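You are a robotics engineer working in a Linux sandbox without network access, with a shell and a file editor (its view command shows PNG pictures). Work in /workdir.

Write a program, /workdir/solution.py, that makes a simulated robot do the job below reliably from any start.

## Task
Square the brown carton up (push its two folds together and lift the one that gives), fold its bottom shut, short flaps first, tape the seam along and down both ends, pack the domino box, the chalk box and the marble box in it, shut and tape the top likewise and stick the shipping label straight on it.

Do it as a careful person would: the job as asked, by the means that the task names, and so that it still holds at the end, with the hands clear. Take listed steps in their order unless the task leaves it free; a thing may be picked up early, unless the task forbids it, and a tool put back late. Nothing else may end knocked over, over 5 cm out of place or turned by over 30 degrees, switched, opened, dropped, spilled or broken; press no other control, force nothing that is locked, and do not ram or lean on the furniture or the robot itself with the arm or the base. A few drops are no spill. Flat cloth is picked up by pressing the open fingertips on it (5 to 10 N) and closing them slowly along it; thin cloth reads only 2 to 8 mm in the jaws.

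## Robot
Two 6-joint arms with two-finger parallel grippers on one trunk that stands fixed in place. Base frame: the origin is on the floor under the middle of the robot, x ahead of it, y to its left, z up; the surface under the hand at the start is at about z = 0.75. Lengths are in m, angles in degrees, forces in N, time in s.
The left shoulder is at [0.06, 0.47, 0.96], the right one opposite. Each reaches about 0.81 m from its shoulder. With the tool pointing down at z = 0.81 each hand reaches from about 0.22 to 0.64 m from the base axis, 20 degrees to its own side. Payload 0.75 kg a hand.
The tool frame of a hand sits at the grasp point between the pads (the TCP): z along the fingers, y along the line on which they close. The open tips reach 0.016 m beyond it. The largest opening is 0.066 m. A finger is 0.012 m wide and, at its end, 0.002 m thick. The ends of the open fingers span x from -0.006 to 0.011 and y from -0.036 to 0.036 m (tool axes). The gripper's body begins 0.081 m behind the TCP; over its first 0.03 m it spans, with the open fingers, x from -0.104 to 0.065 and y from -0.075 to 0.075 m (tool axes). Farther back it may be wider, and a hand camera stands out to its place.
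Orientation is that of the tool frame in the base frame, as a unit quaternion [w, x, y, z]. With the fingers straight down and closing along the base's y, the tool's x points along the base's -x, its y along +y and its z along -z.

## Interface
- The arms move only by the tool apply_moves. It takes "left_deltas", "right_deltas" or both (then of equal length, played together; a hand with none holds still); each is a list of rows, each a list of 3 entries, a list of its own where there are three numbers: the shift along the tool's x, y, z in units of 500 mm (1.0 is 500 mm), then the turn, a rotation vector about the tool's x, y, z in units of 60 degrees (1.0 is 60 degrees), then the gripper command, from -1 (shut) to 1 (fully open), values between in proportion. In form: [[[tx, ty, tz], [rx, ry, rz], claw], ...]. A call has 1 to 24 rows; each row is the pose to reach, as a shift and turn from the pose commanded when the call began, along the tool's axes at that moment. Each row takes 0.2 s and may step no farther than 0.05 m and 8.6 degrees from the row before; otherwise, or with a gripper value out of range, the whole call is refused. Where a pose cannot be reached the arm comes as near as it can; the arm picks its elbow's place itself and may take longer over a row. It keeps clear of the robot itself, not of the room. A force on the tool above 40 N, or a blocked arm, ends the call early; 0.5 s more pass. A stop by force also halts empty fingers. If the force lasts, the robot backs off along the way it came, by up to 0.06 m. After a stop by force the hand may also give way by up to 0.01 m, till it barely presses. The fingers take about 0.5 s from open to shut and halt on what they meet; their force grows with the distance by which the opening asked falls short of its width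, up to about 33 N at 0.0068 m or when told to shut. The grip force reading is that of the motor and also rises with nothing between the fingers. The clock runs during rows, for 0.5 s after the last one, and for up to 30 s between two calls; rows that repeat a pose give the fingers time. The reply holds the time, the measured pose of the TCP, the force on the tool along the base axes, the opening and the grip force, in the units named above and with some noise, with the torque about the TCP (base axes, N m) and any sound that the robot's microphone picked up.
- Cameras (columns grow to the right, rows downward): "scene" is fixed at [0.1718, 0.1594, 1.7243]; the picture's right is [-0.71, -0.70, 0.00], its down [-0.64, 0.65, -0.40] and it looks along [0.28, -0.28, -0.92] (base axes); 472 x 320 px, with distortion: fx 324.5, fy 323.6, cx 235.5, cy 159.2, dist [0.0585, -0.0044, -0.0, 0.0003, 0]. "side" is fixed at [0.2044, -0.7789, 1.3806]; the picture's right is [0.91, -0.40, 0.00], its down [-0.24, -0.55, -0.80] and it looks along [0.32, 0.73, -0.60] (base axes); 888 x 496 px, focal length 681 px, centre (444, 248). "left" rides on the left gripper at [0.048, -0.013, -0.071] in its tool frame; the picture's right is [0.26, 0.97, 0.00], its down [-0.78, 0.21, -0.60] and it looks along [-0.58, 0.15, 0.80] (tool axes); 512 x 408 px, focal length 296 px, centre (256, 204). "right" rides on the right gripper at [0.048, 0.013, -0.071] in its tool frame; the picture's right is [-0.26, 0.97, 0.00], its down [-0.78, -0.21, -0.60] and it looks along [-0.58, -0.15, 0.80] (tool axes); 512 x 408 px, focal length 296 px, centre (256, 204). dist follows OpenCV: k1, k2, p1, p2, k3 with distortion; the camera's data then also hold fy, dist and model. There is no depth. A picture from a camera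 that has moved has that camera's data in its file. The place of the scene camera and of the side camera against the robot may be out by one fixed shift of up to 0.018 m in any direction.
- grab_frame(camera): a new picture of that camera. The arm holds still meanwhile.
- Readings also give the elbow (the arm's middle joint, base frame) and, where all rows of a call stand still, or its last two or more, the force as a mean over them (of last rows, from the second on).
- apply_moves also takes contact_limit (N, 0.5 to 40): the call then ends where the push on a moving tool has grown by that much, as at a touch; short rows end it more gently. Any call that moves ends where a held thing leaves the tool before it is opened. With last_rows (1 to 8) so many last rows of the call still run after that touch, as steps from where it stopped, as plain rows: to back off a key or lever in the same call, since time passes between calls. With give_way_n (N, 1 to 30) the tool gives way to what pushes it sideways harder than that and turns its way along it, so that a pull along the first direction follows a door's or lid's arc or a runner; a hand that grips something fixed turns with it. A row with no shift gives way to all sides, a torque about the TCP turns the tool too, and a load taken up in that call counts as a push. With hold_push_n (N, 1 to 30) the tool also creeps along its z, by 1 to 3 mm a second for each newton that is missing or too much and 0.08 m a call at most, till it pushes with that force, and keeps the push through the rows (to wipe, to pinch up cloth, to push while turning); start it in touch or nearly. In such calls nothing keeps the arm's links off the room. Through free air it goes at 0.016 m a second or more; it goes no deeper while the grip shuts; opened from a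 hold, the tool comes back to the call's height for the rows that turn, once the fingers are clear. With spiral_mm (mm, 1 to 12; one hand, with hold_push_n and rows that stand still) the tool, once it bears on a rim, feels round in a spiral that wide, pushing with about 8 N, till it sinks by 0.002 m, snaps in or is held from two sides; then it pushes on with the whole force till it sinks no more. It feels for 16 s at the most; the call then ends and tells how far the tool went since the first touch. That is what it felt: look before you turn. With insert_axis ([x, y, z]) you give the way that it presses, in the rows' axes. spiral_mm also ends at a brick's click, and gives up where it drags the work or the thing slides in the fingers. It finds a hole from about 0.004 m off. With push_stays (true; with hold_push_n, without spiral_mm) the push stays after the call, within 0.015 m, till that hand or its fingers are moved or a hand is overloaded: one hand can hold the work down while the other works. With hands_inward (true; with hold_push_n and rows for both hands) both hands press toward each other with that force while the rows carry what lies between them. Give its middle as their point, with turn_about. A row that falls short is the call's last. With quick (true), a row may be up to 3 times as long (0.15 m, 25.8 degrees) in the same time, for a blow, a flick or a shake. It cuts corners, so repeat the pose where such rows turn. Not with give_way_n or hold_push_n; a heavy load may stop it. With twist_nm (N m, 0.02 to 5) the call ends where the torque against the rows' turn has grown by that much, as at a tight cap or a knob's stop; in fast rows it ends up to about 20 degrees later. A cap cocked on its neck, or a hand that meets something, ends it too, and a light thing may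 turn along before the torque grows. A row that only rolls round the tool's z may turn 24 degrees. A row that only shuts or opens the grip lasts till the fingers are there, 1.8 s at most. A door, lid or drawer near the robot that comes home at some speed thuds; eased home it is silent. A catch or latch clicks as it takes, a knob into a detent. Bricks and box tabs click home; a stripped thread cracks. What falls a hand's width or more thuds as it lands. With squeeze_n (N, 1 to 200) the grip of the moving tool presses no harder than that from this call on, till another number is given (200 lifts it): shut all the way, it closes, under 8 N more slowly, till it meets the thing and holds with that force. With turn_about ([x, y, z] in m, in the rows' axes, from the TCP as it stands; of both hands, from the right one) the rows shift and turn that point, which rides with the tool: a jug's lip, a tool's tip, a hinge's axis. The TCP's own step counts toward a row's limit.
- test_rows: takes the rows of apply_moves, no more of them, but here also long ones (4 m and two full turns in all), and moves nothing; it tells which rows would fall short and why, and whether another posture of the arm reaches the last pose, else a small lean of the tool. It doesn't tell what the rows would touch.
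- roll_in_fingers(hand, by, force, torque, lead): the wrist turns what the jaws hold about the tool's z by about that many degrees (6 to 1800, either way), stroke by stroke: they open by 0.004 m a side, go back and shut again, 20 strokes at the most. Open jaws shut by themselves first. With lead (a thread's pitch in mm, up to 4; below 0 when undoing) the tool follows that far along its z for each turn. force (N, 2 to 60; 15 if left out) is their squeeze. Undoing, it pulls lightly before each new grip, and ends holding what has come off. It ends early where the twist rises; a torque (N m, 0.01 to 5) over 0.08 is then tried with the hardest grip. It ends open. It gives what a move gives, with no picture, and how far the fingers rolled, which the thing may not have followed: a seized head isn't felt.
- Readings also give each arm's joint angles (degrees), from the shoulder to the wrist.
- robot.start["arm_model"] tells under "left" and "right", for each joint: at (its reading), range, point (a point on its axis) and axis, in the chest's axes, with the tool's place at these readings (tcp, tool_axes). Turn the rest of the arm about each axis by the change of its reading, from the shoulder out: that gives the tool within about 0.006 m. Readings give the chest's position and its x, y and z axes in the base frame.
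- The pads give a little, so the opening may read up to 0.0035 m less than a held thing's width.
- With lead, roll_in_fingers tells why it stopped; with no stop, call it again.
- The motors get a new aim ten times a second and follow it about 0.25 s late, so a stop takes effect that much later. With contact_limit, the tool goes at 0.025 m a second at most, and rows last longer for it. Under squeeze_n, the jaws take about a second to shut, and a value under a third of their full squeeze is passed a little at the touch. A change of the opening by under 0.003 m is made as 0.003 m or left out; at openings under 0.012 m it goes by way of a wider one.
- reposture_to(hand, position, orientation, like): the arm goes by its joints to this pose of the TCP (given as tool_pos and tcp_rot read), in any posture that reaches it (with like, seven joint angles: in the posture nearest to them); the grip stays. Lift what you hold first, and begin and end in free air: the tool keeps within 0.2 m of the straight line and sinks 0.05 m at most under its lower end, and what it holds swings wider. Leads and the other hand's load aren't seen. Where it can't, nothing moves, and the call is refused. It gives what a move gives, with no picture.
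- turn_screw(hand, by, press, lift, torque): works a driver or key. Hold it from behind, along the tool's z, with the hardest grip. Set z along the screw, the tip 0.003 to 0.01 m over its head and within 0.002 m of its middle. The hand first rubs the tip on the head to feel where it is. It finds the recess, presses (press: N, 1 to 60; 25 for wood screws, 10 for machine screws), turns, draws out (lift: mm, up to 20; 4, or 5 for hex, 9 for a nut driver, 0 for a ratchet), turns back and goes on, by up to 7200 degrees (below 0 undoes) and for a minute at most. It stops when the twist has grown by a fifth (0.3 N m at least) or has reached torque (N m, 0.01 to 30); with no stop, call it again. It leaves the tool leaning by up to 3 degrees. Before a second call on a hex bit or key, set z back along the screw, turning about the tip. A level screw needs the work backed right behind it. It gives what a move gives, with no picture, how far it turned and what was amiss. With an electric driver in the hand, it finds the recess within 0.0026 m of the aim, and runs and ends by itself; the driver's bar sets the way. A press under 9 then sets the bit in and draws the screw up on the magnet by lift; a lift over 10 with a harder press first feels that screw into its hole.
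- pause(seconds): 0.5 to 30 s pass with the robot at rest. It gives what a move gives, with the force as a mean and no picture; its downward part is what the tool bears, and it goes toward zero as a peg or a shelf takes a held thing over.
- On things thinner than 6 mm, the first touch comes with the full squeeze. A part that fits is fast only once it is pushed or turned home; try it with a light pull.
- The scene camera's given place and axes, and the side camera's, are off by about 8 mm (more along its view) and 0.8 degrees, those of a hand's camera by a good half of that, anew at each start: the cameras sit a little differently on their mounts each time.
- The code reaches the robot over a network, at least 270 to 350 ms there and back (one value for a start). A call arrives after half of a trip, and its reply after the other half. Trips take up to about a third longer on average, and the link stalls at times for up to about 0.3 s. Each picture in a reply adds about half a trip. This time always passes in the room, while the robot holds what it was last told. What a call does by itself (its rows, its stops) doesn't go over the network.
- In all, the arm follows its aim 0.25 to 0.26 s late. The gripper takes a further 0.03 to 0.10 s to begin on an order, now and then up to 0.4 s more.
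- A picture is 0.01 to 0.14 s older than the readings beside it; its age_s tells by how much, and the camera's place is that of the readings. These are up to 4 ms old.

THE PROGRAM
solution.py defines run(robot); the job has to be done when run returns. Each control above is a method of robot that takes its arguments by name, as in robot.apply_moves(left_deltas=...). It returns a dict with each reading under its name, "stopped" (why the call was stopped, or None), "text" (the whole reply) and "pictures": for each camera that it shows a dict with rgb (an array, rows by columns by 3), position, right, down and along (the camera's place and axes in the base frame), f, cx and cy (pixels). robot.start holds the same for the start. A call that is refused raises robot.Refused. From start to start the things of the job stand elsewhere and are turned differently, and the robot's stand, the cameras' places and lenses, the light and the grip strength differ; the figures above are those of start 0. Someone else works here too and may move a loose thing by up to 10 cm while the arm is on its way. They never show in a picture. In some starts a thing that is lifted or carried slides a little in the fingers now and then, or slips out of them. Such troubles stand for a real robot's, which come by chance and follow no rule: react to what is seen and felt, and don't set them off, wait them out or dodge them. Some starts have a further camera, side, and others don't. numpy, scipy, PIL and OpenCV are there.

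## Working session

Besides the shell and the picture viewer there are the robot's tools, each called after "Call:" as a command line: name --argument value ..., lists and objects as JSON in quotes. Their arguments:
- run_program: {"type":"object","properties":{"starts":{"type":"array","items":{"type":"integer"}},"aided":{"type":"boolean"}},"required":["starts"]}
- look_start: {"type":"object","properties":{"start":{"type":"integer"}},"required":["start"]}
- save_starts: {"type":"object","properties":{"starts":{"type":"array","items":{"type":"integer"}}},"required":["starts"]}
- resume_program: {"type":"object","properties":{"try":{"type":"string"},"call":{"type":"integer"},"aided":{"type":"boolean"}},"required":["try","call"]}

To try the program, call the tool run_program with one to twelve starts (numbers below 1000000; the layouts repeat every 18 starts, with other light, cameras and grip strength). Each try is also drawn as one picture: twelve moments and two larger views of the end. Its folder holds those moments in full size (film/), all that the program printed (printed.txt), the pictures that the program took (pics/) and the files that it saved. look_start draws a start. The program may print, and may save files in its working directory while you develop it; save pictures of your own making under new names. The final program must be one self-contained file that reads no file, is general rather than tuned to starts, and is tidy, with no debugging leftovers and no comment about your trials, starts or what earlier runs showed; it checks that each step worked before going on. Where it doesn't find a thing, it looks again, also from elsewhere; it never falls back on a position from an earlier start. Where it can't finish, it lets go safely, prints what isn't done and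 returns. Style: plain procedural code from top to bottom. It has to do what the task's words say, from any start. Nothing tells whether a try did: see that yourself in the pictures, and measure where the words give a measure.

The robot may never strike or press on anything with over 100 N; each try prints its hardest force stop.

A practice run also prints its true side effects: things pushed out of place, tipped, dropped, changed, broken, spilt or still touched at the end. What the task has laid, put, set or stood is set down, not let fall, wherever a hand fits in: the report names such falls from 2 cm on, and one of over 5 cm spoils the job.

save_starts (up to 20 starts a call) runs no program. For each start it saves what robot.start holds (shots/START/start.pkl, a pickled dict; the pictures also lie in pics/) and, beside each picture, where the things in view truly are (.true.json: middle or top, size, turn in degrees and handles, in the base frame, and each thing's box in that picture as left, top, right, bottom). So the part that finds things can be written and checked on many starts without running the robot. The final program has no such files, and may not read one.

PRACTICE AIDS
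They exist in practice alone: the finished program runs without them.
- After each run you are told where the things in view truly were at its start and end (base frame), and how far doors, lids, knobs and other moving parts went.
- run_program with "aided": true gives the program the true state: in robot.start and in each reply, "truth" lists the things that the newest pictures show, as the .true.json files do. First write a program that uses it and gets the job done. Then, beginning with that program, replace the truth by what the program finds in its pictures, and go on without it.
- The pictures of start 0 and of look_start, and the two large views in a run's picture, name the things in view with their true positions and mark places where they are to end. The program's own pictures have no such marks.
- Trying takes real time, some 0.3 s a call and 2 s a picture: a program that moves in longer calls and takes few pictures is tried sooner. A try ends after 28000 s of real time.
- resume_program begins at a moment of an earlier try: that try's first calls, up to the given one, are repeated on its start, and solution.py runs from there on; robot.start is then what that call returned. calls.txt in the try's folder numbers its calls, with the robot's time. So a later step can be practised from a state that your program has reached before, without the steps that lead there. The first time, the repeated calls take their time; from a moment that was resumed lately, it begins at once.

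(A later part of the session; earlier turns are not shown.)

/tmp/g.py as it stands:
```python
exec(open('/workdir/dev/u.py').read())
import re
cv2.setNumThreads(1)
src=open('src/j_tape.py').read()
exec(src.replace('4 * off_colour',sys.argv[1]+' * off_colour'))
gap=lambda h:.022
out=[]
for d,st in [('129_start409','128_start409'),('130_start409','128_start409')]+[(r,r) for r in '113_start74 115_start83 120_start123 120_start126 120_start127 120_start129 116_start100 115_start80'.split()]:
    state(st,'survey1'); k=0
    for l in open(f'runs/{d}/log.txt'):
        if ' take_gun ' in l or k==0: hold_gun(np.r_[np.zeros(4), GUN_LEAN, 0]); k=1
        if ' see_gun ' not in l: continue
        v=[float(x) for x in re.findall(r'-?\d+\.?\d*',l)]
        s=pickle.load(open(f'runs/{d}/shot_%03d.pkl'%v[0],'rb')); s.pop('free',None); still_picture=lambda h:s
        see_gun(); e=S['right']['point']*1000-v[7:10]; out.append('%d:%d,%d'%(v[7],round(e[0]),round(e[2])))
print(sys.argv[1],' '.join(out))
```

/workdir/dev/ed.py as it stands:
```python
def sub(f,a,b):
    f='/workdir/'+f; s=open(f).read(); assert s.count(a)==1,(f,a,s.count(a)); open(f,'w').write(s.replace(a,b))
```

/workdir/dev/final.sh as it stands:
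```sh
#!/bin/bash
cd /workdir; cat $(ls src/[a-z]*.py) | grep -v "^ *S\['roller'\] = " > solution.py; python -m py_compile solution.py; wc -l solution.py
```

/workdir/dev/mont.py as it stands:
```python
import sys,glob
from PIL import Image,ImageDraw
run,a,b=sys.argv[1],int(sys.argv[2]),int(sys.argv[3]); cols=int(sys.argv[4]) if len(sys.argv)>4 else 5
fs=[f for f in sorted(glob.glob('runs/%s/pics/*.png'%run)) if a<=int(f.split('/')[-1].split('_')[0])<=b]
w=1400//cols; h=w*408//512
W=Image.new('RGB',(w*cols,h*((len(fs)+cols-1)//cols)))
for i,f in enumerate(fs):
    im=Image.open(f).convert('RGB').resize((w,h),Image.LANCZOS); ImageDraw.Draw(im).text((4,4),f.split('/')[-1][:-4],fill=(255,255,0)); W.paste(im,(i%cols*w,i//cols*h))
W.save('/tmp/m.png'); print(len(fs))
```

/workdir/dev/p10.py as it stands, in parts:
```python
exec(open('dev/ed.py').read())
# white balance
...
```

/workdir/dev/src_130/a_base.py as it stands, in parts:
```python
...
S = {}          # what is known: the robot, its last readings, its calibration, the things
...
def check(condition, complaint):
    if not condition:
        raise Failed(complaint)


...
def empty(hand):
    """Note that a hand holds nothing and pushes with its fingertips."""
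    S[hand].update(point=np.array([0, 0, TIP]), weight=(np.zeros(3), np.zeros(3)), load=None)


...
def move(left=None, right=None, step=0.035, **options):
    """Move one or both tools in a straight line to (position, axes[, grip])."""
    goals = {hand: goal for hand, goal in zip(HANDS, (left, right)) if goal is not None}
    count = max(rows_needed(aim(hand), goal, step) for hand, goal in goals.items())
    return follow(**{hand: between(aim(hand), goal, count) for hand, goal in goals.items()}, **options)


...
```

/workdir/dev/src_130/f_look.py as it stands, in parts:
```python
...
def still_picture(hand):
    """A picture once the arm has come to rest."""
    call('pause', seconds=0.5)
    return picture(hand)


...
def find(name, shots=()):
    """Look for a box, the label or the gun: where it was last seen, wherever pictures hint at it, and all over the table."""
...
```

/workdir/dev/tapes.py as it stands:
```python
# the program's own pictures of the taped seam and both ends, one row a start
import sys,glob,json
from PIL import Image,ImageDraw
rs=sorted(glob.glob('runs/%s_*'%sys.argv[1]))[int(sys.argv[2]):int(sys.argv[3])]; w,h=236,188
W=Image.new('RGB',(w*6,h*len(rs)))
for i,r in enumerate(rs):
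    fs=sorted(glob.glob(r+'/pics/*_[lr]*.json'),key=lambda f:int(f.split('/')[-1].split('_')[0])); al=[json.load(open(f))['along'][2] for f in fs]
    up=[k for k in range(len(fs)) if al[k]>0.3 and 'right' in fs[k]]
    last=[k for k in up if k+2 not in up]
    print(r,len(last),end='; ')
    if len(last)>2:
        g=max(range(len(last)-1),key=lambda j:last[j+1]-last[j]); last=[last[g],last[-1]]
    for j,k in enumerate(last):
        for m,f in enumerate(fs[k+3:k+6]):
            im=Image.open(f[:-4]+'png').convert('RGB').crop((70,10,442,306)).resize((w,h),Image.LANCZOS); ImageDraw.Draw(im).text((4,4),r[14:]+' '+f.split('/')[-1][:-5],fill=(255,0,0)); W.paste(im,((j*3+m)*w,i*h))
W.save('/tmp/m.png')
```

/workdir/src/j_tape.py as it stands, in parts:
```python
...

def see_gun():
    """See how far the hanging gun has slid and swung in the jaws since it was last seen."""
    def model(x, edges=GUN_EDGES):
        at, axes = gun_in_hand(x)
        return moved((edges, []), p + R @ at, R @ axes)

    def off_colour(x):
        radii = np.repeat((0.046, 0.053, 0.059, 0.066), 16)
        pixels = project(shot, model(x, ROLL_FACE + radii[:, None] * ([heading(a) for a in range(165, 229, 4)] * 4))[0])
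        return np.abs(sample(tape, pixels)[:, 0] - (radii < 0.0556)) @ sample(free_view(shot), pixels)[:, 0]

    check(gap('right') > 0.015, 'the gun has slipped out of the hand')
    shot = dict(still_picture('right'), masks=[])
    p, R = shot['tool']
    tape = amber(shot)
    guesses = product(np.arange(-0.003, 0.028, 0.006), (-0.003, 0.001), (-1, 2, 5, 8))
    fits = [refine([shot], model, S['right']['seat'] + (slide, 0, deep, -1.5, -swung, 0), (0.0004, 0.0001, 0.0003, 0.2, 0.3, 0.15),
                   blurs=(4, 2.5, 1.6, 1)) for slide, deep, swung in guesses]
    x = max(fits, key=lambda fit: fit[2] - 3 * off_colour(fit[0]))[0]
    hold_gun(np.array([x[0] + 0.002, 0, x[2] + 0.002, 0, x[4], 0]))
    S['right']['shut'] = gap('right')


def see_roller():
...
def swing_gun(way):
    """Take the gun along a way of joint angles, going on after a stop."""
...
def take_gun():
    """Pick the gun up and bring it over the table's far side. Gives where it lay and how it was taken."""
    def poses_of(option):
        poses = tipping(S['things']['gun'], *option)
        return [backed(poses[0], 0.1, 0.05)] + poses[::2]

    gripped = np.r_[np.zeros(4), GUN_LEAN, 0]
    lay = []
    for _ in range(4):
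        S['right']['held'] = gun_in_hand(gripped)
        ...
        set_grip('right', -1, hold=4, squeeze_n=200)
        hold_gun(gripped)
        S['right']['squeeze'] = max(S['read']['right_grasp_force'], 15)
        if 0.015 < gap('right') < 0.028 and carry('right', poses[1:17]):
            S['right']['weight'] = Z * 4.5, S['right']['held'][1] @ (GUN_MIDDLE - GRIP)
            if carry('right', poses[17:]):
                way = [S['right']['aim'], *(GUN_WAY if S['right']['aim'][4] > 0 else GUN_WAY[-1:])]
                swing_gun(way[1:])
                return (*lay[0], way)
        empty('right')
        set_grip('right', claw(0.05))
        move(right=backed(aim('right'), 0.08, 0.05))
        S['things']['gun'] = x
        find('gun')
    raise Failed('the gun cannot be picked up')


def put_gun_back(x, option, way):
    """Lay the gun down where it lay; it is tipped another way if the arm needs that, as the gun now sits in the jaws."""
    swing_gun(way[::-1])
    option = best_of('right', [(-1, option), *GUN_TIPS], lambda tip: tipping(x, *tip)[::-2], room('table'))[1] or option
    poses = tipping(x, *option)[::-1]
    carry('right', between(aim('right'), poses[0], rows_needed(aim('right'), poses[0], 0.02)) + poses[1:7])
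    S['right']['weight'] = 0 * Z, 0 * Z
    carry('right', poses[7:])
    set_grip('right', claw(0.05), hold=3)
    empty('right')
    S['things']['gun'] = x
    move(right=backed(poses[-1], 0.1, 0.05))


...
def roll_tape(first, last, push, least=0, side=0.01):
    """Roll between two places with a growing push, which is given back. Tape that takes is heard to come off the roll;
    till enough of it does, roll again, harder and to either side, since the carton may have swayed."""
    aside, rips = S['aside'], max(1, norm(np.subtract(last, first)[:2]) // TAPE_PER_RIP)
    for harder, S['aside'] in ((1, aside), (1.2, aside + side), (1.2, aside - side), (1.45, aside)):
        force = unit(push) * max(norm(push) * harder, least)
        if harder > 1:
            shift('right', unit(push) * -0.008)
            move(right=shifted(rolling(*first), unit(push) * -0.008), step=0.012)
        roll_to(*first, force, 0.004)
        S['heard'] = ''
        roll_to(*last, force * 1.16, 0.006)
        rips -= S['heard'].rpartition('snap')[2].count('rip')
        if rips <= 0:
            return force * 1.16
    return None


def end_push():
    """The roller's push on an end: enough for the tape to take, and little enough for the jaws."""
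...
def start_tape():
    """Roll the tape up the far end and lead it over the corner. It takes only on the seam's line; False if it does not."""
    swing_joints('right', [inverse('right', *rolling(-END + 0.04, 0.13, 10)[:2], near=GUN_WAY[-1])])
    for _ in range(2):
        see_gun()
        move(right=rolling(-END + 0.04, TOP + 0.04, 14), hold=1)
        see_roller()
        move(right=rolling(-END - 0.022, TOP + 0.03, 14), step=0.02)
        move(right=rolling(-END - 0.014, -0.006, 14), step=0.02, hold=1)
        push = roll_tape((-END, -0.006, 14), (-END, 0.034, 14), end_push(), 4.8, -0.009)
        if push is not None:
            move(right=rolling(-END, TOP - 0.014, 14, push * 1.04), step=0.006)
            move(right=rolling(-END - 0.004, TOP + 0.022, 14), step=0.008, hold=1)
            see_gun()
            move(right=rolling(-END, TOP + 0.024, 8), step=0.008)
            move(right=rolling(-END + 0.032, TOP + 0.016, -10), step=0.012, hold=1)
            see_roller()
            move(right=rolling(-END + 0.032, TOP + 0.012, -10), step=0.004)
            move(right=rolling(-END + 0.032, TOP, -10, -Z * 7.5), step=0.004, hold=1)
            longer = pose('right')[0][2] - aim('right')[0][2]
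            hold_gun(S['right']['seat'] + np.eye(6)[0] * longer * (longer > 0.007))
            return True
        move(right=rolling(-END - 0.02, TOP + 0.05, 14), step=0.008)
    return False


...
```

View /tmp/m.png

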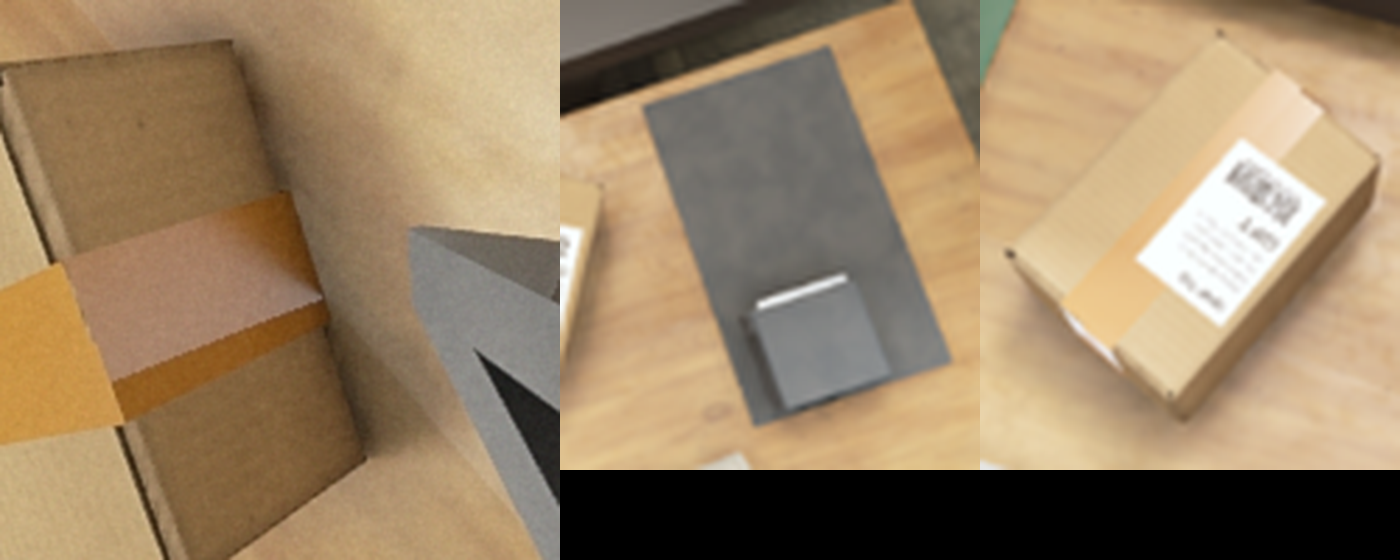

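```bash
cd /workdir && cp -r src dev/src_132 && cat > /tmp/ed2.py <<'E'
exec(open('dev/ed.py').read())
f='src/j_tape.py'
sub(f,'''def see_gun():
    """See how far the hanging gun has slid and swung in the jaws since it was last seen."""''','''def gun_held():
    return gap('right') > 0.012


def see_gun():
    """See how far the hanging gun has slid and swung in the jaws. False if it is gone, or held by the fingertips alone."""''')
sub(f,"""    check(gap('right') > 0.015, 'the gun has slipped out of the hand')
    shot = dict(still_picture('right'), masks=[])
""","""    shot = dict(still_picture('right'), masks=[])
    if not gun_held():
        return False
""")
sub(f,"""    guesses = product(np.arange(-0.003, 0.028, 0.006), (-0.003, 0.001), (-1, 2, 5, 8))
""","""    guesses = [*product(np.arange(-0.003, 0.028, 0.006), (-0.003, 0.001), (-1, 2, 5, 8)),
               *product([-0.003], (0.012, 0.019, 0.026), (-12, -4, 4))]
""")
sub(f,"""    S['right']['shut'] = gap('right')
""","""    S['right']['shut'] = gap('right')
    return x[2] < 0.012
""")
sub(f,"""    for _ in range(2):
        see_gun()
        move(""","""    for _ in range(2):
        if not see_gun():
            return False
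        move(""")
sub(f,"return (*lay[0], way)","return S.setdefault('gun_home', (*lay[0], way))")
sub(f,"Gives where it lay and how it was taken.","Gives where it first lay and how it was taken there.")
sub(f,"""        if rips <= 0:
            return force * 1.16
    return None
""","""        if rips <= 0:
            return force * 1.16
        if not gun_held():
            break
    return None
""")
sub(f,"""    swing_gun(way[::-1])
""","""    swing_gun(way[::-1])
    if not gun_held():
        empty('right')
        return find('gun')
""")
E
python /tmp/ed2.py && sed -i "s/'4 \* off_colour',/'3 * off_colour',/" /tmp/g.py && sed -i "s/out.append('%d:%d,%d'%(v\[7\],round(e\[0\]),round(e\[2\])))/out.append('%d,%d,d%d'%(round(e[0]),round(e[2]),S['right']['seat'][2]*1000-2))/" /tmp/g.py && export OMP_NUM_THREADS=1 && python /tmp/g.py 3; grep -n "def lift_off" -A14 src/*.py | cut -d- -f3- ; grep -n "def hold_seam" -A22 src/i_fold.py | cut -d- -f2-
```

```text
3 1,3,d0 1,5,d0 1,4,d2 3,5,d0 -3,4,d3 -3,3,d2 0,-1,d-1 2,2,d-1 0,-5,d-2 1,3,d0 2,-4,d1 2,0,d0 2,-1,d2 2,0,d2 0,-13,d0 1,-10,d0 1,-11,d1 1,-10,d0 1,-2,d0 2,-7,d0 1,-5,d1 1,-4,d3 -3,-6,d0 -1,-8,d0 -3,-8,d0 -2,-8,d0 -4,-3,d12 -5,3,d14 -4,-4,d-2 -4,-2,d-3 1,6,d-1 0,6,d-1 -2,4,d0 3,0,d-3 1,2,d-1 1,5,d-1
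src/i_fold.py:105:def lift_off(hand, by=Z * 0.045):
    """Ease a hand's push and take it away."""
    follow(**{hand: between(aim(hand), shifted(aim(hand), Z * 0.012), 4) + between(shifted(aim(hand), Z * 0.012), shifted(aim(hand), by), 4)})


def fold_short_flaps():
    """Fold both short flaps in, and keep them down with the right hand."""
    first = min(-15, *S['things']['carton'][NEAR:LEFT] - 12)
    approach('right', [0], lambda _: [shifted(on_short_flaps(first)['right'], Z * 0.04), astride(0.047, 0.01, 0)])
    how = approach('left', list(product((0, 12, 24), (1, -1))), lambda how: [
        shifted(on_short_flaps(first, *how)['left'], Z * 0.04 + seam()[1] * 0.035), *(on_short_flaps(a, *how)['left'] for a in (50, 100))])
    move(**on_short_flaps(first, *how), step=0.02)
    sweep(lambda angle: on_short_flaps(angle, *how), first, 100, 4.5, hold=1)
    for _ in range(3):
        if pose('left')[0][2] > aim('left')[0][2] + 0.004:
141:def hold_seam():
    """Press on both long flaps with the left hand, near the carton's near end."""
    press('left', [pressing(0.07, 0.003, R, 0.06) for R in from_left((68, 61, 54), (45, 35, 55))])


def fold_left_flap():
    """Fold the left flap over the short ones, which the right hand holds down for as long as it has room."""
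    poses_at = fold_long_flap('left', LEFT, (33, 20, 8), HALF_SHUT)
    move(right=astride(0.045, 0, 0.01), step=0.006)
    move(right=astride(0.03, -0.006, 0.06), step=0.012)
    move(right=astride(0, -0.02, 0.12))
    sweep(poses_at, HALF_SHUT, 86, 4, hold=1)


def fold_right_flap():
    """Fold the right flap beside the left one. The hands take turns in holding them down."""
    press('right', [pressing(-0.055, 0.035, axes_zy(leaning(-6, left), seam()[2])) for left in (0, -8)])
    lift_off('left')
    press('left', [pressing(0.045, 0.03, R) for R in from_left((25, 12, 38), (48, 40))])
    lift_off('right')
    fold_long_flap('right', RIGHT, (0, -15, 15), 84)
    check_bearing('right')
    note_flaps(right=90)
```

```bash
cd /workdir && ls runs/132_start513/pics | grep png | tr '\n' ' ' | sed 's/.png//g; s/_left/L/g; s/_right/R/g' | cut -c330-; python dev/mont.py 132_start513 575 700 6
```

```text
403L 406L 420R 423L 426L 429L 433R 441L 451R 453R 456L 471R 478L 488R 491R 495L 497R 506L 509R 553R 557R 570R 573L 581R 585L 623L 626R 629L 632L 635L 642R 645R 658R 661L 669R 673L 710L 713R 717L 720R 723L 733R 735R 767L 770R 773R 
13
```

View /tmp/m.png

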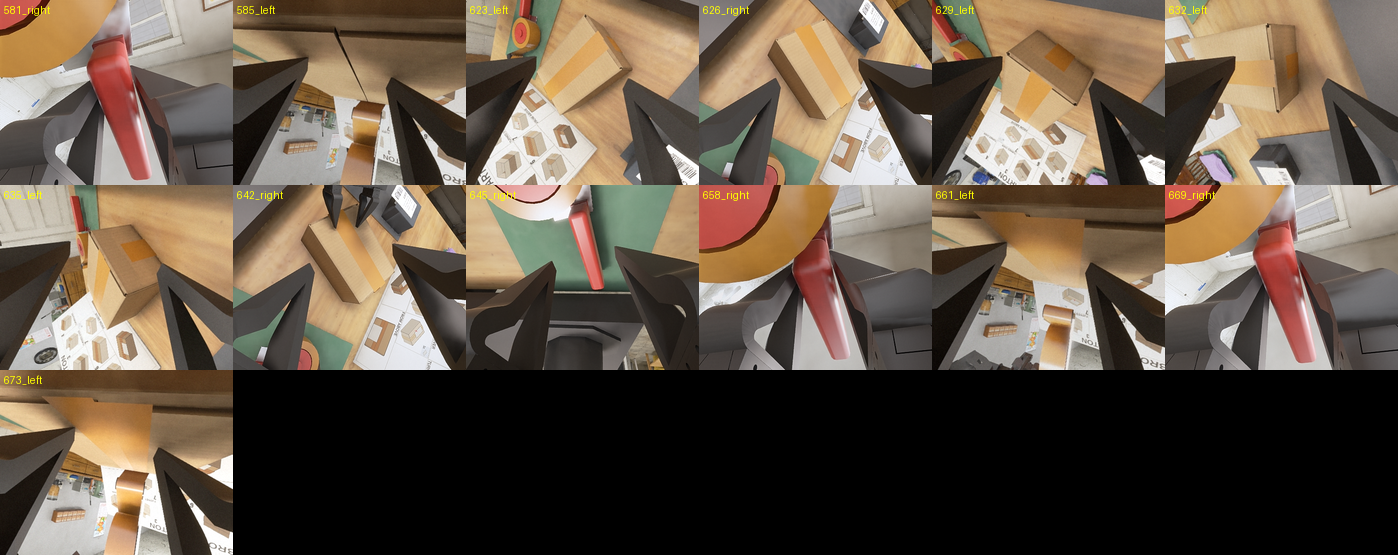

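```bash
cd /workdir && sed -i 's/return x\[2\] < 0.012/return x[2] < 0.016/' src/j_tape.py && grep -n "see_gun\|def gap\|finger_gap\|def find\|find=" dev/e72.py dev/dry.py | cut -c1-220
```

```text
dev/dry.py:33:def gap(h): return (S[h]['grip']+1)*.033
```

```bash
cd /workdir && cat dev/e72.py | cut -c1-260 | head -40; sed -n 25,60p dev/dry.py | cut -c1-200
```

```text
_route=route
def route(hand,goal,grip,*a):
    r=_route(hand,goal,grip,*a)
    if r is None: say('  NOWAY',hand,np.round(goal),a,where()[-60:])
    return r
def stages():
    DBG['worst']={}
    for n,s in STEPS[1:]: s()
    return True
IGNORE=set()
def call(n,**k): return S['read']
GRASP=float(os.environ.get('GRASP',33))
_move=move
def move(*a,**k):
    S['heard']='rip'; return _move(*a,**k)
def joints(h): return S[h]['aim']
def gap(h): return (S[h]['grip']+1)*.033
def sync(h): pass
def reposture(h,q,c): S[h]["aim"]=q
def picture(h): return None
def see_carton_again(shots): pass
def see_carton(hands=HANDS,*a,**k):
    for hand in hands: look(hand,points_of('carton')[::6],0.4,32,unit([-0.3,-SIDE[hand],0]))
def locate(name,shots): return True
rep=side=scene=mark=lambda *a,**k:None
if os.path.exists('/workdir/dev/mocks.py'): exec(open('/workdir/dev/mocks.py').read())
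for arg in sys.argv[2:]:
    if arg[0]=='-': continue
    r,m=arg.split(':'); S.clear(); state(r,m); patch_view(); S['bare']=np.minimum(S['bare'],np.maximum(CELLS[...,0]-S['things']['stand'][0]+TABLE_BEFORE_STAND,0)); S['read']=dict(S.get('read',{}),righ
    try: stages(); say('    ok, robot time %.0f cpu %.0f'%(DBG['t'],time.process_time()-t0))
    except Failed as e: say('    FAILED',[(x.name,x.lineno) for x in traceback.extract_tb(e.__traceback__)][2:],e)
```

```bash
cd /workdir && grep -n "see_gun\|gap\|find" dev/mocks.py | cut -c1-240
```

```text
3:_gap=gap
4:def gap(h):
6:    if S[h]['grip']>-1 or sys._getframe(1).f_code.co_name in('body','situated'): return _gap(h)
21:def see_gun(*a): S['right']['shut']=gap('right')
```

```bash
cd /workdir && sed -n 4,12p dev/mocks.py | cut -c1-200; sed -i "21s/.*/def see_gun(*a): S['right']['shut']=gap('right'); S['n_see']=S.get('n_see',0)+1; return S['n_see'] not in (1,4)/" dev/mocks.py; export OMP_NUM_THREADS=1; A=$(cat dev/all.txt | tr ' ' '\n' | sed -n '2p;11p'); B=$(cat dev/all.txt | tr ' ' '\n' | sed -n '6p;7p'); (python dev/dry.py e72.py $A > /tmp/d1.txt 2>&1 & python dev/dry.py e72.py $B > /tmp/d2.txt 2>&1; wait); tail -n 8 /tmp/d1.txt /tmp/d2.txt | cut -c1-250
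```

```text
def gap(h):
    st=str(traceback.extract_stack())
    if S[h]['grip']>-1 or sys._getframe(1).f_code.co_name in('body','situated'): return _gap(h)
    if 'pick_box' in st or 'set_box' in st:
        f=sys._getframe()
        while f.f_code.co_name not in('pick_box','set_box'): f=f.f_back
        return ITEMS[f.f_locals['name']][1]
    return 0.02 if 'gun' not in S['things'] else 0.003
if 'flare_flaps' in globals():
==> /tmp/d1.txt <==
101_start55
    ok, robot time 1244 cpu 33
101_start46
    ok, robot time 1248 cpu 25

==> /tmp/d2.txt <==
101_start59
    ok, robot time 1247 cpu 32
101_start60
    ok, robot time 1241 cpu 28
```

```bash
cd /workdir && cat src/l_label.py
```

```text
# ---------------------------------------------------------------- the label

HELD = 0.014        # how much of the label's end is between the fingers
LABEL_LEFT = 0.031      # how far to the left of the seam the label's middle goes


def on_label(point, way, pitch, sense, grip=-1.0):
    """The left hand with one finger over the other and its tips at a point. It points along a way and down by `pitch`."""
    return (*placed(point, axes_zy(way * cosd(pitch) - Z * sind(pitch), Z * sense), (0.002, 0, TIP)), grip)


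def peeling(option):
    """The left hand's poses on to the label's free end, and away with it."""
    x, (pitch, sense, swing) = S['things']['label'], option
    way = heading(x[YAW])
    end = x[:3] + Z * LABEL[2] - way * (LABEL[0] - HELD)
    return [on_label(end + way * on + Z * up, heading(x[YAW] + swing), pitch, sense, claw(width)) for on, up, width in (
        (-0.035, 0.04, 0.035), (-0.027, 0.002, 0.035), (0, -0.003, 0.035), (-0.02, 0.035, 0), (-0.03, 0.08, 0), (-0.02, 0.12, 0))]


def laying(up, sense, slid=(0, 0, 0), back=0.0, grip=-1.0):
    """The left hand's pose with the label's held end this high over the carton and its free end at its place."""
    middle, t, w = seam()
    near = np.sqrt((2 * LABEL[0] - HELD) ** 2 - min(up, 0.045) ** 2) - LABEL[0] + back + slid[0]
    point = middle + t * near + w * (LABEL_LEFT - slid[1]) + Z * (HIGH + 0.002 + up)
    return on_label(point, about_z(-slid[2]) @ -t, np.interp(up, (0.012, 0.045), (26, 12)), sense, grip)


def dabbing(near):
    """Poses of the right hand with its open tips on the label."""
    w = seam()[2]
    return [(*pressing(near, LABEL_LEFT, axes_zy(leaning(lean, 0), w * sense), 0.05)[:3], -Z * 7)
            for lean in (-12, 0, -24) for sense in (1, -1)]


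def see_label(shot, tip, yaw, droop):
    """How far the label that reaches from a point toward a heading has slid along and across, and swung. None if it is not there."""
    def model(x):
        way, side = heading(yaw + x[2]), heading(yaw + x[2] + 90)
        spine = np.cumsum([0 * Z] + [(way * cosd(a) - Z * sind(a)) * LABEL[0] / 4 for a in np.linspace(x[3], x[4], 8)], 0)
        spine = tip + unit(spine[1]) * (x[0] - HELD) + side * x[1] + spine
        return line_edges(*(spine + side * LABEL[1]), *(spine - side * LABEL[1])[::-1], spine[0] + side * LABEL[1]), []

    shot = dict(shot, free=free_view(dict(shot, masks=shot['masks'][:2])))
    fits = [refine([shot], model, (0, across, swung, 13 * droop, 35 * droop), (0.001, 0.001, 0.7, droop, 2 * droop), blurs=(4, 2.5, 1.6, 1))
            for across, swung in product((0, -0.012, 0.012), (0, -12, 12, -25, 25))]
    x, strength, _ = max(fits, key=lambda fit: fit[2])
    rim = model(x)[0].mean(1)
    white = sample(coloured(shot, None), project(shot, 0.8 * rim + 0.2 * rim.mean(0))).mean()
    return x[:3] if strength > 1.5 and white > 0.4 else None


def take_label():
    """Peel the label off its feeder and hold it over the carton. Gives which finger is uppermost and how the label sits."""
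    def hovering(sense):
        return [laying(up, sense) for up in (0.1, 0.045, 0.012)]

    def options():
        costs = {sense: rate('left', hovering(sense), room('carton'))[0] for sense in (1, -1)}
        return [(abs(pitch - 22) / 20 + costs[sense] + abs(swing) / 15, (pitch, sense, swing))
                for pitch, sense, swing in product((22, 30, 38, 45, 52), costs, (0, 10, -10))]

    option = reach_for('label', 'left', options, peeling)
    poses = peeling(option)
    move(left=poses[1], hold=1)
    move(left=poses[2], step=0.008, hold=1)
    set_grip('left', -1, hold=4, squeeze_n=200)
    for target, step in zip(poses[3:], (0.005, 0.008, 0.02)):
        move(left=target, step=step)
    for tries in range(3):
        S['left']['load'] = outline([-0.038, -0.04, 0], [0.038, 0.04, 0.115])
        approach('left', [option[1]], hovering)
        S['left']['load'] = np.array([Z * TIP])
        middle, t, w = seam()
        shot = look('right', middle + Z * 0.12 + w * LABEL_LEFT + np.outer((-0.06, 0, 0.06), t), 0.3, 45, -w)
        if tries == 2 or still_there('carton', ['right']):
            p, R = pose('left')
            return option[1], see_label(shot, p + R @ (0.002, 0, TIP), yaw_of(R[:, 2]), 1)


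def lay_label(sense, slid):
    """Lay the label's free end on the carton, pin it there, let go of the other end and press it all down."""
    for up in (0.07, 0.045, 0.03, 0.02):
        move(left=laying(up, sense, slid), step=0.005, hold=1)
    press('right', dabbing(-0.04))
    move(left=laying(0.02, sense, slid, 0, claw(0.014)), hold=3)
    move(left=laying(0.018, sense, slid, 0.03, claw(0.014)), step=0.004, hold=1)
    move(left=laying(0.06, sense, slid, 0.06, claw(0.014)))
    empty('left')
    park('left')
    for near in (-0.015, 0.015, 0.04):
        target = pressing(near, LABEL_LEFT, aim('right')[1], 0.05)
        move(right=shifted(aim('right'), Z * 0.025), step=0.01)
        move(right=shifted(target, Z * 0.025))
        set_on('right', (*target[:3], -Z * 7))
    lift_off('right')


def stick_label():
    for _ in range(4):
        sense, slid = take_label()
        if slid is not None:
            break
        empty('left')
        find('label')
    check(slid is not None, 'the label does not come off its feeder')
    lay_label(sense, slid)
    see_carton()
    middle, t, w = seam()
    place = middle + Z * (HIGH + 0.002) + w * LABEL_LEFT
    shot = look('right', place + np.outer((-0.06, 0, 0.06), t), 0.26, 10)
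    slid = see_label(shot, place + t * (LABEL[0] - HELD), yaw_of(-t), 0)
    check(slid is not None and abs(slid[2]) < 6, 'the label does not lie straight on the carton')
```

```bash
cd /workdir && bash dev/final.sh && cp solution.py dev/final_v4.py; diff dev/final_v3.py solution.py | grep -c '^[<>]'
```

```text
2521 solution.py
25
```

Call:
run_program --starts '[604,617,630,643,656,669,682,695,708,721,734,747]'

```text
start 604: the program ran to its end; ended at 1364 s after 627 calls; force stops 0; side effects: none; picture: runs/133_start604/film.png
truly, at the start (base frame, m): brown carton middle [0.448, -0.08, 0.752], turned -108.0 degrees; domino box middle [0.368, 0.176, 0.773], turned -87.0 degrees; brown carton inside top [0.406, -0.067, 0.828], turned -108.0 degrees; chalk box middle [0.46, 0.16, 0.77], turned -80.0 degrees; marble box middle [0.454, 0.27, 0.778], turned -76.0 degrees; shipping label middle [0.582, 0.197, 0.831], turned -84.0 degrees; brown carton front bottom flap middle [0.364, -0.053, 0.752], turned to 0.0 degrees (shut 90.0, open 0.0); brown carton back bottom flap middle [0.319, -0.196, 0.761], turned to 0.0 degrees (shut 90.0, open 0.0); brown carton left bottom flap middle [0.378, -0.021, 0.758], turned to 0.0 degrees (shut 90.0, open 0.0); brown carton back wall middle [0.403, -0.223, 0.761], turned to 178.0 degrees (shut 90.0, open 0.0); brown carton right bottom flap middle [0.312, -0.231, 0.754], turned to -0.0 degrees (shut 90.0, open 0.0); brown carton left wall middle [0.459, -0.047, 0.758], turned to 2.0 degrees (shut 90.0, open 0.0); brown carton right wall middle [0.393, -0.257, 0.754], turned to 2.0 degrees (shut 90.0, open 0.0); brown carton front top flap middle [0.533, -0.107, 0.752], turned to 0.0 degrees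 (shut 90.0, open 0.0); brown carton back top flap middle [0.488, -0.25, 0.761], turned to 0.0 degrees (shut 90.0, open 0.0); brown carton left top flap middle [0.54, -0.072, 0.758], turned to 0.0 degrees (shut 90.0, open 0.0)
truly, at the end (base frame, m): brown carton middle [0.424, -0.086, 0.802], turned -23.0 degrees; domino box middle [0.363, -0.143, 0.774], turned 157.0 degrees; brown carton inside top [0.394, -0.156, 0.758], turned -23.0 degrees; chalk box middle [0.365, -0.142, 0.805], turned -25.0 degrees; marble box middle [0.463, -0.188, 0.78], turned -114.0 degrees; shipping label middle [0.403, -0.126, 0.855], turned -111.0 degrees; brown carton back top flap middle [0.375, -0.191, 0.853], turned to 90.2 degrees (shut 90.0, open 0.0); brown carton back wall middle [0.36, -0.226, 0.802], turned to 88.8 degrees (shut 90.0, open 0.0); brown carton left top flap middle [0.324, -0.128, 0.849], turned to 89.9 degrees (shut 90.0, open 0.0); brown carton right top flap middle [0.46, -0.184, 0.849], turned to 89.9 degrees (shut 90.0, open 0.0); brown carton front top flap middle [0.409, -0.121, 0.853], turned to 90.2 degrees (shut 90.0, open 0.0); brown carton back bottom flap middle [0.375, -0.191, 0.752], turned to 90.0 degrees (shut 90.0, open 0.0); brown carton left wall middle [0.289, -0.112, 0.802], turned to 91.2 degrees (shut 90.0, open 0.0); red tape gun middle [0.472, -0.494, 0.785], turned 13.0 degrees; brown carton right wall middle [0.495, -0.199, 0.802], turned to 91.2 degrees (shut 90.0, open 0.0); brown carton left bottom flap middle [0.324, -0.128, 0.755], turned to 89.7 degrees (shut 90.0, open 0.0)
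truly, parts that move: brown carton front bottom flap turns from 90 (shut) to 0 (open) degrees: 0 at the start, 0 to 90.3 on the way, 90 at the end; brown carton back bottom flap turns from 90 (shut) to 0 (open) degrees: 0 at the start, -1.8 to 90.3 on the way, 90 at the end; brown carton left bottom flap turns from 90 (shut) to 0 (open) degrees: 0 at the start, 0 to 101.1 on the way, 89.7 at the end; brown carton back wall turns from 90 (shut) to 0 (open) degrees: 178 at the start, 45 to 178 on the way, 88.8 at the end; brown carton right bottom flap turns from 90 (shut) to 0 (open) degrees: -0 at the start, -0 to 111.1 on the way, 89.7 at the end; brown carton left wall turns from 90 (shut) to 0 (open) degrees: 2 at the start, 2 to 135 on the way, 91.2 at the end; brown carton right wall turns from 90 (shut) to 0 (open) degrees: 2 at the start, 2 to 135 on the way, 91.2 at the end; brown carton front top flap turns from 90 (shut) to 0 (open) degrees: 0 at the start, -55.8 to 90.3 on the way, 90.2 at the end
The carton is packed, taped and labelled.

start 617: the program ran to its end; ended at 1519 s after 678 calls; force stops 0; side effects: none; picture: runs/133_start617/film.png
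truly, at the start (base frame, m): brown carton middle [0.494, -0.171, 0.752], turned -60.0 degrees; domino box middle [0.432, 0.07, 0.773], turned -87.0 degrees; brown carton inside top [0.455, -0.193, 0.828], turned -60.0 degrees; chalk box middle [0.524, 0.055, 0.77], turned -80.0 degrees; marble box middle [0.517, 0.164, 0.778], turned -76.0 degrees; shipping label middle [0.645, 0.093, 0.831], turned -84.0 degrees; brown carton left bottom flap middle [0.403, -0.183, 0.758], turned to 0.0 degrees (shut 90.0, open 0.0); brown carton front bottom flap middle [0.417, -0.215, 0.752], turned to 0.0 degrees (shut 90.0, open 0.0); brown carton left wall middle [0.477, -0.14, 0.758], turned to 2.0 degrees (shut 90.0, open 0.0); black packing board middle [0.542, 0.117, 0.753], turned -84.0 degrees; brown carton left top flap middle [0.55, -0.098, 0.758], turned to 0.0 degrees (shut 90.0, open 0.0); brown carton back bottom flap middle [0.492, -0.345, 0.761], turned to 0.0 degrees (shut 90.0, open 0.0); brown carton front top flap middle [0.571, -0.127, 0.752], turned to 0.0 degrees (shut 90.0, open 0.0); label feeder middle [0.671, 0.095, 0.793], turned -84.0 degrees; brown carton back wall middle [0.569, -0.301, 0.761], turned to 178.0 degrees (shut 90.0, open 0.0); brown carton right bottom flap middle [0.513, -0.374, 0.754], turned to -0.0 degrees (shut 90.0, open 0.0)
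truly, at the end (base frame, m): brown carton middle [0.381, -0.24, 0.802], turned 151.0 degrees; domino box middle [0.389, -0.154, 0.774], turned -29.0 degrees; brown carton inside top [0.419, -0.173, 0.758], turned 151.0 degrees; chalk box middle [0.39, -0.156, 0.805], turned 151.0 degrees; marble box middle [0.482, -0.209, 0.78], turned -120.0 degrees; shipping label middle [0.43, -0.146, 0.855], turned -118.0 degrees; brown carton front top flap middle [0.4, -0.207, 0.853], turned to 90.2 degrees (shut 90.0, open 0.0); brown carton right top flap middle [0.354, -0.136, 0.849], turned to 89.9 degrees (shut 90.0, open 0.0); brown carton left top flap middle [0.482, -0.209, 0.849], turned to 89.9 degrees (shut 90.0, open 0.0); brown carton back top flap middle [0.435, -0.138, 0.853], turned to 90.2 degrees (shut 90.0, open 0.0); brown carton front bottom flap middle [0.4, -0.207, 0.752], turned to 90.0 degrees (shut 90.0, open 0.0); brown carton right wall middle [0.32, -0.118, 0.802], turned to 88.8 degrees (shut 90.0, open 0.0); brown carton left wall middle [0.515, -0.227, 0.802], turned to 88.8 degrees (shut 90.0, open 0.0); brown carton right bottom flap middle [0.354, -0.136, 0.755], turned to 89.7 degrees (shut 90.0, open 0.0); brown carton left bottom flap middle [0.482, -0.209, 0.755], turned to 89.7 degrees (shut 90.0, open 0.0); brown carton back wall middle [0.454, -0.105, 0.802], turned to 91.2 degrees (shut 90.0, open 0.0)
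truly, parts that move: brown carton left bottom flap turns from 90 (shut) to 0 (open) degrees: 0 at the start, 0 to 106.9 on the way, 89.7 at the end; brown carton front bottom flap turns from 90 (shut) to 0 (open) degrees: 0 at the start, -1.2 to 90.3 on the way, 90 at the end; brown carton left wall turns from 90 (shut) to 0 (open) degrees: 2 at the start, 2 to 135 on the way, 88.8 at the end; brown carton left top flap turns from 90 (shut) to 0 (open) degrees: 0 at the start, -0.7 to 103.1 on the way, 89.9 at the end; brown carton back bottom flap turns from 90 (shut) to 0 (open) degrees: 0 at the start, -1.4 to 90.3 on the way, 90 at the end; brown carton front top flap turns from 90 (shut) to 0 (open) degrees: 0 at the start, -65.8 to 90.3 on the way, 90.2 at the end; brown carton back wall turns from 90 (shut) to 0 (open) degrees: 178 at the start, 45 to 178 on the way, 91.2 at the end; brown carton right bottom flap turns from 90 (shut) to 0 (open) degrees: -0 at the start, -0 to 103.4 on the way, 89.7 at the end
The carton is packed, taped and labelled.

start 630: the program ran to its end; ended at 1361 s after 614 calls; force stops 0; side effects: none; picture: runs/133_start630/film.png
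truly, at the start (base frame, m): domino box middle [0.322, 0.154, 0.773], turned -97.0 degrees; brown carton inside top [0.402, -0.085, 0.828], turned -120.0 degrees; chalk box middle [0.41, 0.123, 0.77], turned -90.0 degrees; marble box middle [0.423, 0.232, 0.778], turned -86.0 degrees; shipping label middle [0.537, 0.139, 0.831], turned -94.0 degrees; brown carton back wall middle [0.366, -0.237, 0.761], turned to 178.0 degrees (shut 90.0, open 0.0); brown carton left wall middle [0.458, -0.077, 0.758], turned to 2.0 degrees (shut 90.0, open 0.0); brown carton front bottom flap middle [0.363, -0.063, 0.752], turned to 0.0 degrees (shut 90.0, open 0.0); brown carton back bottom flap middle [0.289, -0.193, 0.761], turned to 0.0 degrees (shut 90.0, open 0.0); brown carton left bottom flap middle [0.384, -0.035, 0.758], turned to 0.0 degrees (shut 90.0, open 0.0); brown carton front top flap middle [0.517, -0.151, 0.752], turned to 0.0 degrees (shut 90.0, open 0.0); brown carton back top flap middle [0.443, -0.282, 0.761], turned to 0.0 degrees (shut 90.0, open 0.0); brown carton left top flap middle [0.531, -0.119, 0.758], turned to 0.0 degrees (shut 90.0, open 0.0); black packing board middle [0.439, 0.181, 0.753], turned -94.0 degrees; label feeder middle [0.563, 0.137, 0.793], turned -94.0 degrees; carton leaflet middle [0.751, -0.258, 0.883], turned -88.0 degrees
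truly, at the end (base frame, m): brown carton middle [0.363, -0.234, 0.802], turned 154.0 degrees; domino box middle [0.365, -0.149, 0.774], turned -27.0 degrees; brown carton inside top [0.397, -0.166, 0.758], turned 154.0 degrees; chalk box middle [0.364, -0.149, 0.805], turned -26.0 degrees; marble box middle [0.463, -0.199, 0.78], turned -116.0 degrees; shipping label middle [0.406, -0.136, 0.855], turned -115.0 degrees; brown carton front top flap middle [0.38, -0.2, 0.853], turned to 90.2 degrees (shut 90.0, open 0.0); brown carton right top flap middle [0.33, -0.131, 0.849], turned to 89.9 degrees (shut 90.0, open 0.0); brown carton left top flap middle [0.462, -0.198, 0.849], turned to 89.9 degrees (shut 90.0, open 0.0); brown carton back top flap middle [0.412, -0.129, 0.853], turned to 90.3 degrees (shut 90.0, open 0.0); red tape gun middle [0.416, -0.524, 0.785], turned 12.0 degrees; brown carton front bottom flap middle [0.38, -0.2, 0.752], turned to 90.0 degrees (shut 90.0, open 0.0); brown carton right wall middle [0.296, -0.115, 0.802], turned to 88.6 degrees (shut 90.0, open 0.0); brown carton left wall middle [0.496, -0.214, 0.802], turned to 88.6 degrees (shut 90.0, open 0.0); green side board middle [0.414, -0.54, 0.753], turned -90.0 degrees; brown carton left bottom flap middle [0.462, -0.198, 0.755], turned to 89.7 degrees (shut 90.0, open 0.0)
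truly, parts that move: brown carton back wall turns from 90 (shut) to 0 (open) degrees: 178 at the start, 45 to 178 on the way, 91.4 at the end; brown carton left wall turns from 90 (shut) to 0 (open) degrees: 2 at the start, 2 to 135 on the way, 88.6 at the end; brown carton front bottom flap turns from 90 (shut) to 0 (open) degrees: 0 at the start, -1.5 to 90.3 on the way, 90 at the end; brown carton back bottom flap turns from 90 (shut) to 0 (open) degrees: 0 at the start, -1.5 to 90.3 on the way, 90 at the end; brown carton left bottom flap turns from 90 (shut) to 0 (open) degrees: 0 at the start, 0 to 103.3 on the way, 89.7 at the end; brown carton front top flap turns from 90 (shut) to 0 (open) degrees: 0 at the start, -63.5 to 90.3 on the way, 90.2 at the end; brown carton back top flap turns from 90 (shut) to 0 (open) degrees: 0 at the start, -60 to 90.3 on the way, 90.3 at the end; brown carton left top flap turns from 90 (shut) to 0 (open) degrees: 0 at the start, -0.1 to 103.6 on the way, 89.9 at the end
The carton is packed, taped and labelled.

start 643: the program ran to its end; ended at 1370 s after 612 calls; force stops 0; side effects: none; picture: runs/133_start643/film.png
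truly, at the start (base frame, m): brown carton middle [0.401, -0.146, 0.752], turned -75.0 degrees; domino box middle [0.317, 0.08, 0.773], turned -92.0 degrees; brown carton inside top [0.358, -0.157, 0.828], turned -75.0 degrees; chalk box middle [0.407, 0.057, 0.77], turned -85.0 degrees; marble box middle [0.409, 0.168, 0.778], turned -81.0 degrees; shipping label middle [0.532, 0.086, 0.831], turned -89.0 degrees; brown carton front bottom flap middle [0.315, -0.168, 0.752], turned to 0.0 degrees (shut 90.0, open 0.0); brown carton left bottom flap middle [0.31, -0.133, 0.758], turned to 0.0 degrees (shut 90.0, open 0.0); brown carton back bottom flap middle [0.352, -0.313, 0.761], turned to 0.0 degrees (shut 90.0, open 0.0); brown carton left wall middle [0.392, -0.112, 0.758], turned to 2.0 degrees (shut 90.0, open 0.0); brown carton back wall middle [0.438, -0.291, 0.761], turned to 178.0 degrees (shut 90.0, open 0.0); brown carton right bottom flap middle [0.365, -0.346, 0.754], turned to -0.0 degrees (shut 90.0, open 0.0); brown carton right wall middle [0.447, -0.325, 0.754], turned to 2.0 degrees (shut 90.0, open 0.0); brown carton front top flap middle [0.487, -0.124, 0.752], turned to 0.0 degrees (shut 90.0, open 0.0); brown carton left top flap middle [0.474, -0.091, 0.758], turned to 0.0 degrees (shut 90.0, open 0.0); brown carton back top flap middle [0.524, -0.269, 0.761], turned to 0.0 degrees (shut 90.0, open 0.0)
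truly, at the end (base frame, m): brown carton middle [0.372, -0.233, 0.802], turned 157.0 degrees; domino box middle [0.373, -0.147, 0.774], turned -23.0 degrees; brown carton inside top [0.402, -0.162, 0.758], turned 157.0 degrees; chalk box middle [0.37, -0.148, 0.805], turned 157.0 degrees; marble box middle [0.469, -0.192, 0.78], turned 67.0 degrees; shipping label middle [0.414, -0.129, 0.855], turned -111.0 degrees; brown carton front top flap middle [0.387, -0.198, 0.853], turned to 90.2 degrees (shut 90.0, open 0.0); brown carton right top flap middle [0.333, -0.131, 0.849], turned to 89.9 degrees (shut 90.0, open 0.0); brown carton left top flap middle [0.467, -0.191, 0.849], turned to 89.9 degrees (shut 90.0, open 0.0); brown carton back top flap middle [0.413, -0.125, 0.853], turned to 90.2 degrees (shut 90.0, open 0.0); brown carton front bottom flap middle [0.387, -0.198, 0.752], turned to 90.0 degrees (shut 90.0, open 0.0); brown carton right wall middle [0.297, -0.117, 0.802], turned to 88.1 degrees (shut 90.0, open 0.0); brown carton left wall middle [0.503, -0.205, 0.802], turned to 88.1 degrees (shut 90.0, open 0.0); brown carton right bottom flap middle [0.333, -0.131, 0.755], turned to 89.7 degrees (shut 90.0, open 0.0); red tape gun middle [0.437, -0.591, 0.785], turned 13.0 degrees; brown carton left bottom flap middle [0.467, -0.191, 0.755], turned to 89.7 degrees (shut 90.0, open 0.0)
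truly, parts that move: brown carton front bottom flap turns from 90 (shut) to 0 (open) degrees: 0 at the start, -1.5 to 90.3 on the way, 90 at the end; brown carton left bottom flap turns from 90 (shut) to 0 (open) degrees: 0 at the start, 0 to 109.5 on the way, 89.7 at the end; brown carton back bottom flap turns from 90 (shut) to 0 (open) degrees: 0 at the start, -2.2 to 90.3 on the way, 90 at the end; brown carton left wall turns from 90 (shut) to 0 (open) degrees: 2 at the start, 2 to 135 on the way, 88.1 at the end; brown carton back wall turns from 90 (shut) to 0 (open) degrees: 178 at the start, 45 to 178 on the way, 91.9 at the end; brown carton right bottom flap turns from 90 (shut) to 0 (open) degrees: -0 at the start, -0.1 to 106.8 on the way, 89.7 at the end; brown carton right wall turns from 90 (shut) to 0 (open) degrees: 2 at the start, 2 to 135 on the way, 88.1 at the end; brown carton front top flap turns from 90 (shut) to 0 (open) degrees: 0 at the start, -64.5 to 90.3 on the way, 90.2 at the end
The carton is packed, taped and labelled.

start 656: the program ran to its end; ended at 1299 s after 593 calls; force stops 0; side effects: none; picture: runs/133_start656/film.png
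truly, at the start (base frame, m): brown carton middle [0.486, -0.041, 0.752], turned -107.0 degrees; domino box middle [0.37, 0.245, 0.773], turned -92.0 degrees; brown carton inside top [0.444, -0.028, 0.828], turned -107.0 degrees; chalk box middle [0.46, 0.221, 0.77], turned -85.0 degrees; marble box middle [0.464, 0.331, 0.778], turned -81.0 degrees; shipping label middle [0.585, 0.247, 0.831], turned -89.0 degrees; black packing board middle [0.485, 0.281, 0.753], turned -89.0 degrees; brown carton back bottom flap middle [0.357, -0.158, 0.761], turned to 0.0 degrees (shut 90.0, open 0.0); label feeder middle [0.611, 0.247, 0.793], turned -89.0 degrees; brown carton right bottom flap middle [0.351, -0.193, 0.754], turned to -0.0 degrees (shut 90.0, open 0.0); brown carton front bottom flap middle [0.401, -0.015, 0.752], turned to 0.0 degrees (shut 90.0, open 0.0); brown carton left bottom flap middle [0.415, 0.018, 0.758], turned to 0.0 degrees (shut 90.0, open 0.0); brown carton back wall middle [0.442, -0.184, 0.761], turned to 178.0 degrees (shut 90.0, open 0.0); brown carton right wall middle [0.432, -0.218, 0.754], turned to 2.0 degrees (shut 90.0, open 0.0); brown carton left wall middle [0.497, -0.007, 0.758], turned to 2.0 degrees (shut 90.0, open 0.0); brown carton back top flap middle [0.527, -0.21, 0.761], turned to 0.0 degrees (shut 90.0, open 0.0)
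truly, at the end (base frame, m): brown carton middle [0.429, -0.099, 0.802], turned -34.0 degrees; domino box middle [0.365, -0.147, 0.774], turned 146.0 degrees; brown carton inside top [0.387, -0.163, 0.758], turned -34.0 degrees; chalk box middle [0.361, -0.146, 0.805], turned -34.0 degrees; marble box middle [0.451, -0.207, 0.78], turned -124.0 degrees; shipping label middle [0.403, -0.138, 0.855], turned -124.0 degrees; brown carton back top flap middle [0.37, -0.198, 0.853], turned to 90.2 degrees (shut 90.0, open 0.0); brown carton back wall middle [0.349, -0.23, 0.802], turned to 92.4 degrees (shut 90.0, open 0.0); brown carton right top flap middle [0.45, -0.207, 0.849], turned to 89.9 degrees (shut 90.0, open 0.0); brown carton left top flap middle [0.329, -0.122, 0.849], turned to 89.9 degrees (shut 90.0, open 0.0); brown carton front top flap middle [0.408, -0.131, 0.853], turned to 90.3 degrees (shut 90.0, open 0.0); red tape gun middle [0.473, -0.439, 0.785], turned 7.0 degrees; brown carton back bottom flap middle [0.37, -0.198, 0.752], turned to 90.0 degrees (shut 90.0, open 0.0); brown carton right wall middle [0.482, -0.227, 0.802], turned to 87.6 degrees (shut 90.0, open 0.0); green side board middle [0.468, -0.455, 0.753], turned -92.0 degrees; brown carton left wall middle [0.296, -0.102, 0.802], turned to 87.6 degrees (shut 90.0, open 0.0)
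truly, parts that move: brown carton back bottom flap turns from 90 (shut) to 0 (open) degrees: 0 at the start, -2.7 to 90.3 on the way, 90 at the end; brown carton right bottom flap turns from 90 (shut) to 0 (open) degrees: -0 at the start, -0 to 111.2 on the way, 89.7 at the end; brown carton front bottom flap turns from 90 (shut) to 0 (open) degrees: 0 at the start, -1.5 to 90.3 on the way, 90 at the end; brown carton left bottom flap turns from 90 (shut) to 0 (open) degrees: 0 at the start, 0 to 102.8 on the way, 89.7 at the end; brown carton back wall turns from 90 (shut) to 0 (open) degrees: 178 at the start, 48.1 to 178 on the way, 92.4 at the end; brown carton right wall turns from 90 (shut) to 0 (open) degrees: 2 at the start, 2 to 131.9 on the way, 87.6 at the end; brown carton left wall turns from 90 (shut) to 0 (open) degrees: 2 at the start, 2 to 131.9 on the way, 87.6 at the end; brown carton back top flap turns from 90 (shut) to 0 (open) degrees: 0 at the start, -66.4 to 90.3 on the way, 90.2 at the end
The carton is packed, taped and labelled.

start 669: the program ran to its end; ended at 1330 s after 597 calls; force stops 0; side effects: none; picture: runs/133_start669/film.png
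truly, at the start (base frame, m): brown carton middle [0.429, -0.058, 0.752], turned -98.0 degrees; domino box middle [0.393, 0.176, 0.773], turned -86.0 degrees; brown carton inside top [0.384, -0.052, 0.828], turned -98.0 degrees; chalk box middle [0.485, 0.162, 0.77], turned -79.0 degrees; marble box middle [0.477, 0.272, 0.778], turned -75.0 degrees; shipping label middle [0.606, 0.201, 0.831], turned -83.0 degrees; brown carton front bottom flap middle [0.341, -0.046, 0.752], turned to 0.0 degrees (shut 90.0, open 0.0); brown carton left bottom flap middle [0.349, -0.011, 0.758], turned to 0.0 degrees (shut 90.0, open 0.0); brown carton left wall middle [0.433, -0.023, 0.758], turned to 2.0 degrees (shut 90.0, open 0.0); brown carton back bottom flap middle [0.32, -0.194, 0.761], turned to 0.0 degrees (shut 90.0, open 0.0); brown carton back wall middle [0.408, -0.206, 0.761], turned to 178.0 degrees (shut 90.0, open 0.0); brown carton right bottom flap middle [0.319, -0.229, 0.754], turned to -0.0 degrees (shut 90.0, open 0.0); brown carton right wall middle [0.403, -0.241, 0.754], turned to 2.0 degrees (shut 90.0, open 0.0); brown carton left top flap middle [0.518, -0.035, 0.758], turned to 0.0 degrees (shut 90.0, open 0.0); brown carton front top flap middle [0.517, -0.07, 0.752], turned to 0.0 degrees (shut 90.0, open 0.0); brown carton back top flap middle [0.496, -0.219, 0.761], turned to 0.0 degrees (shut 90.0, open 0.0)
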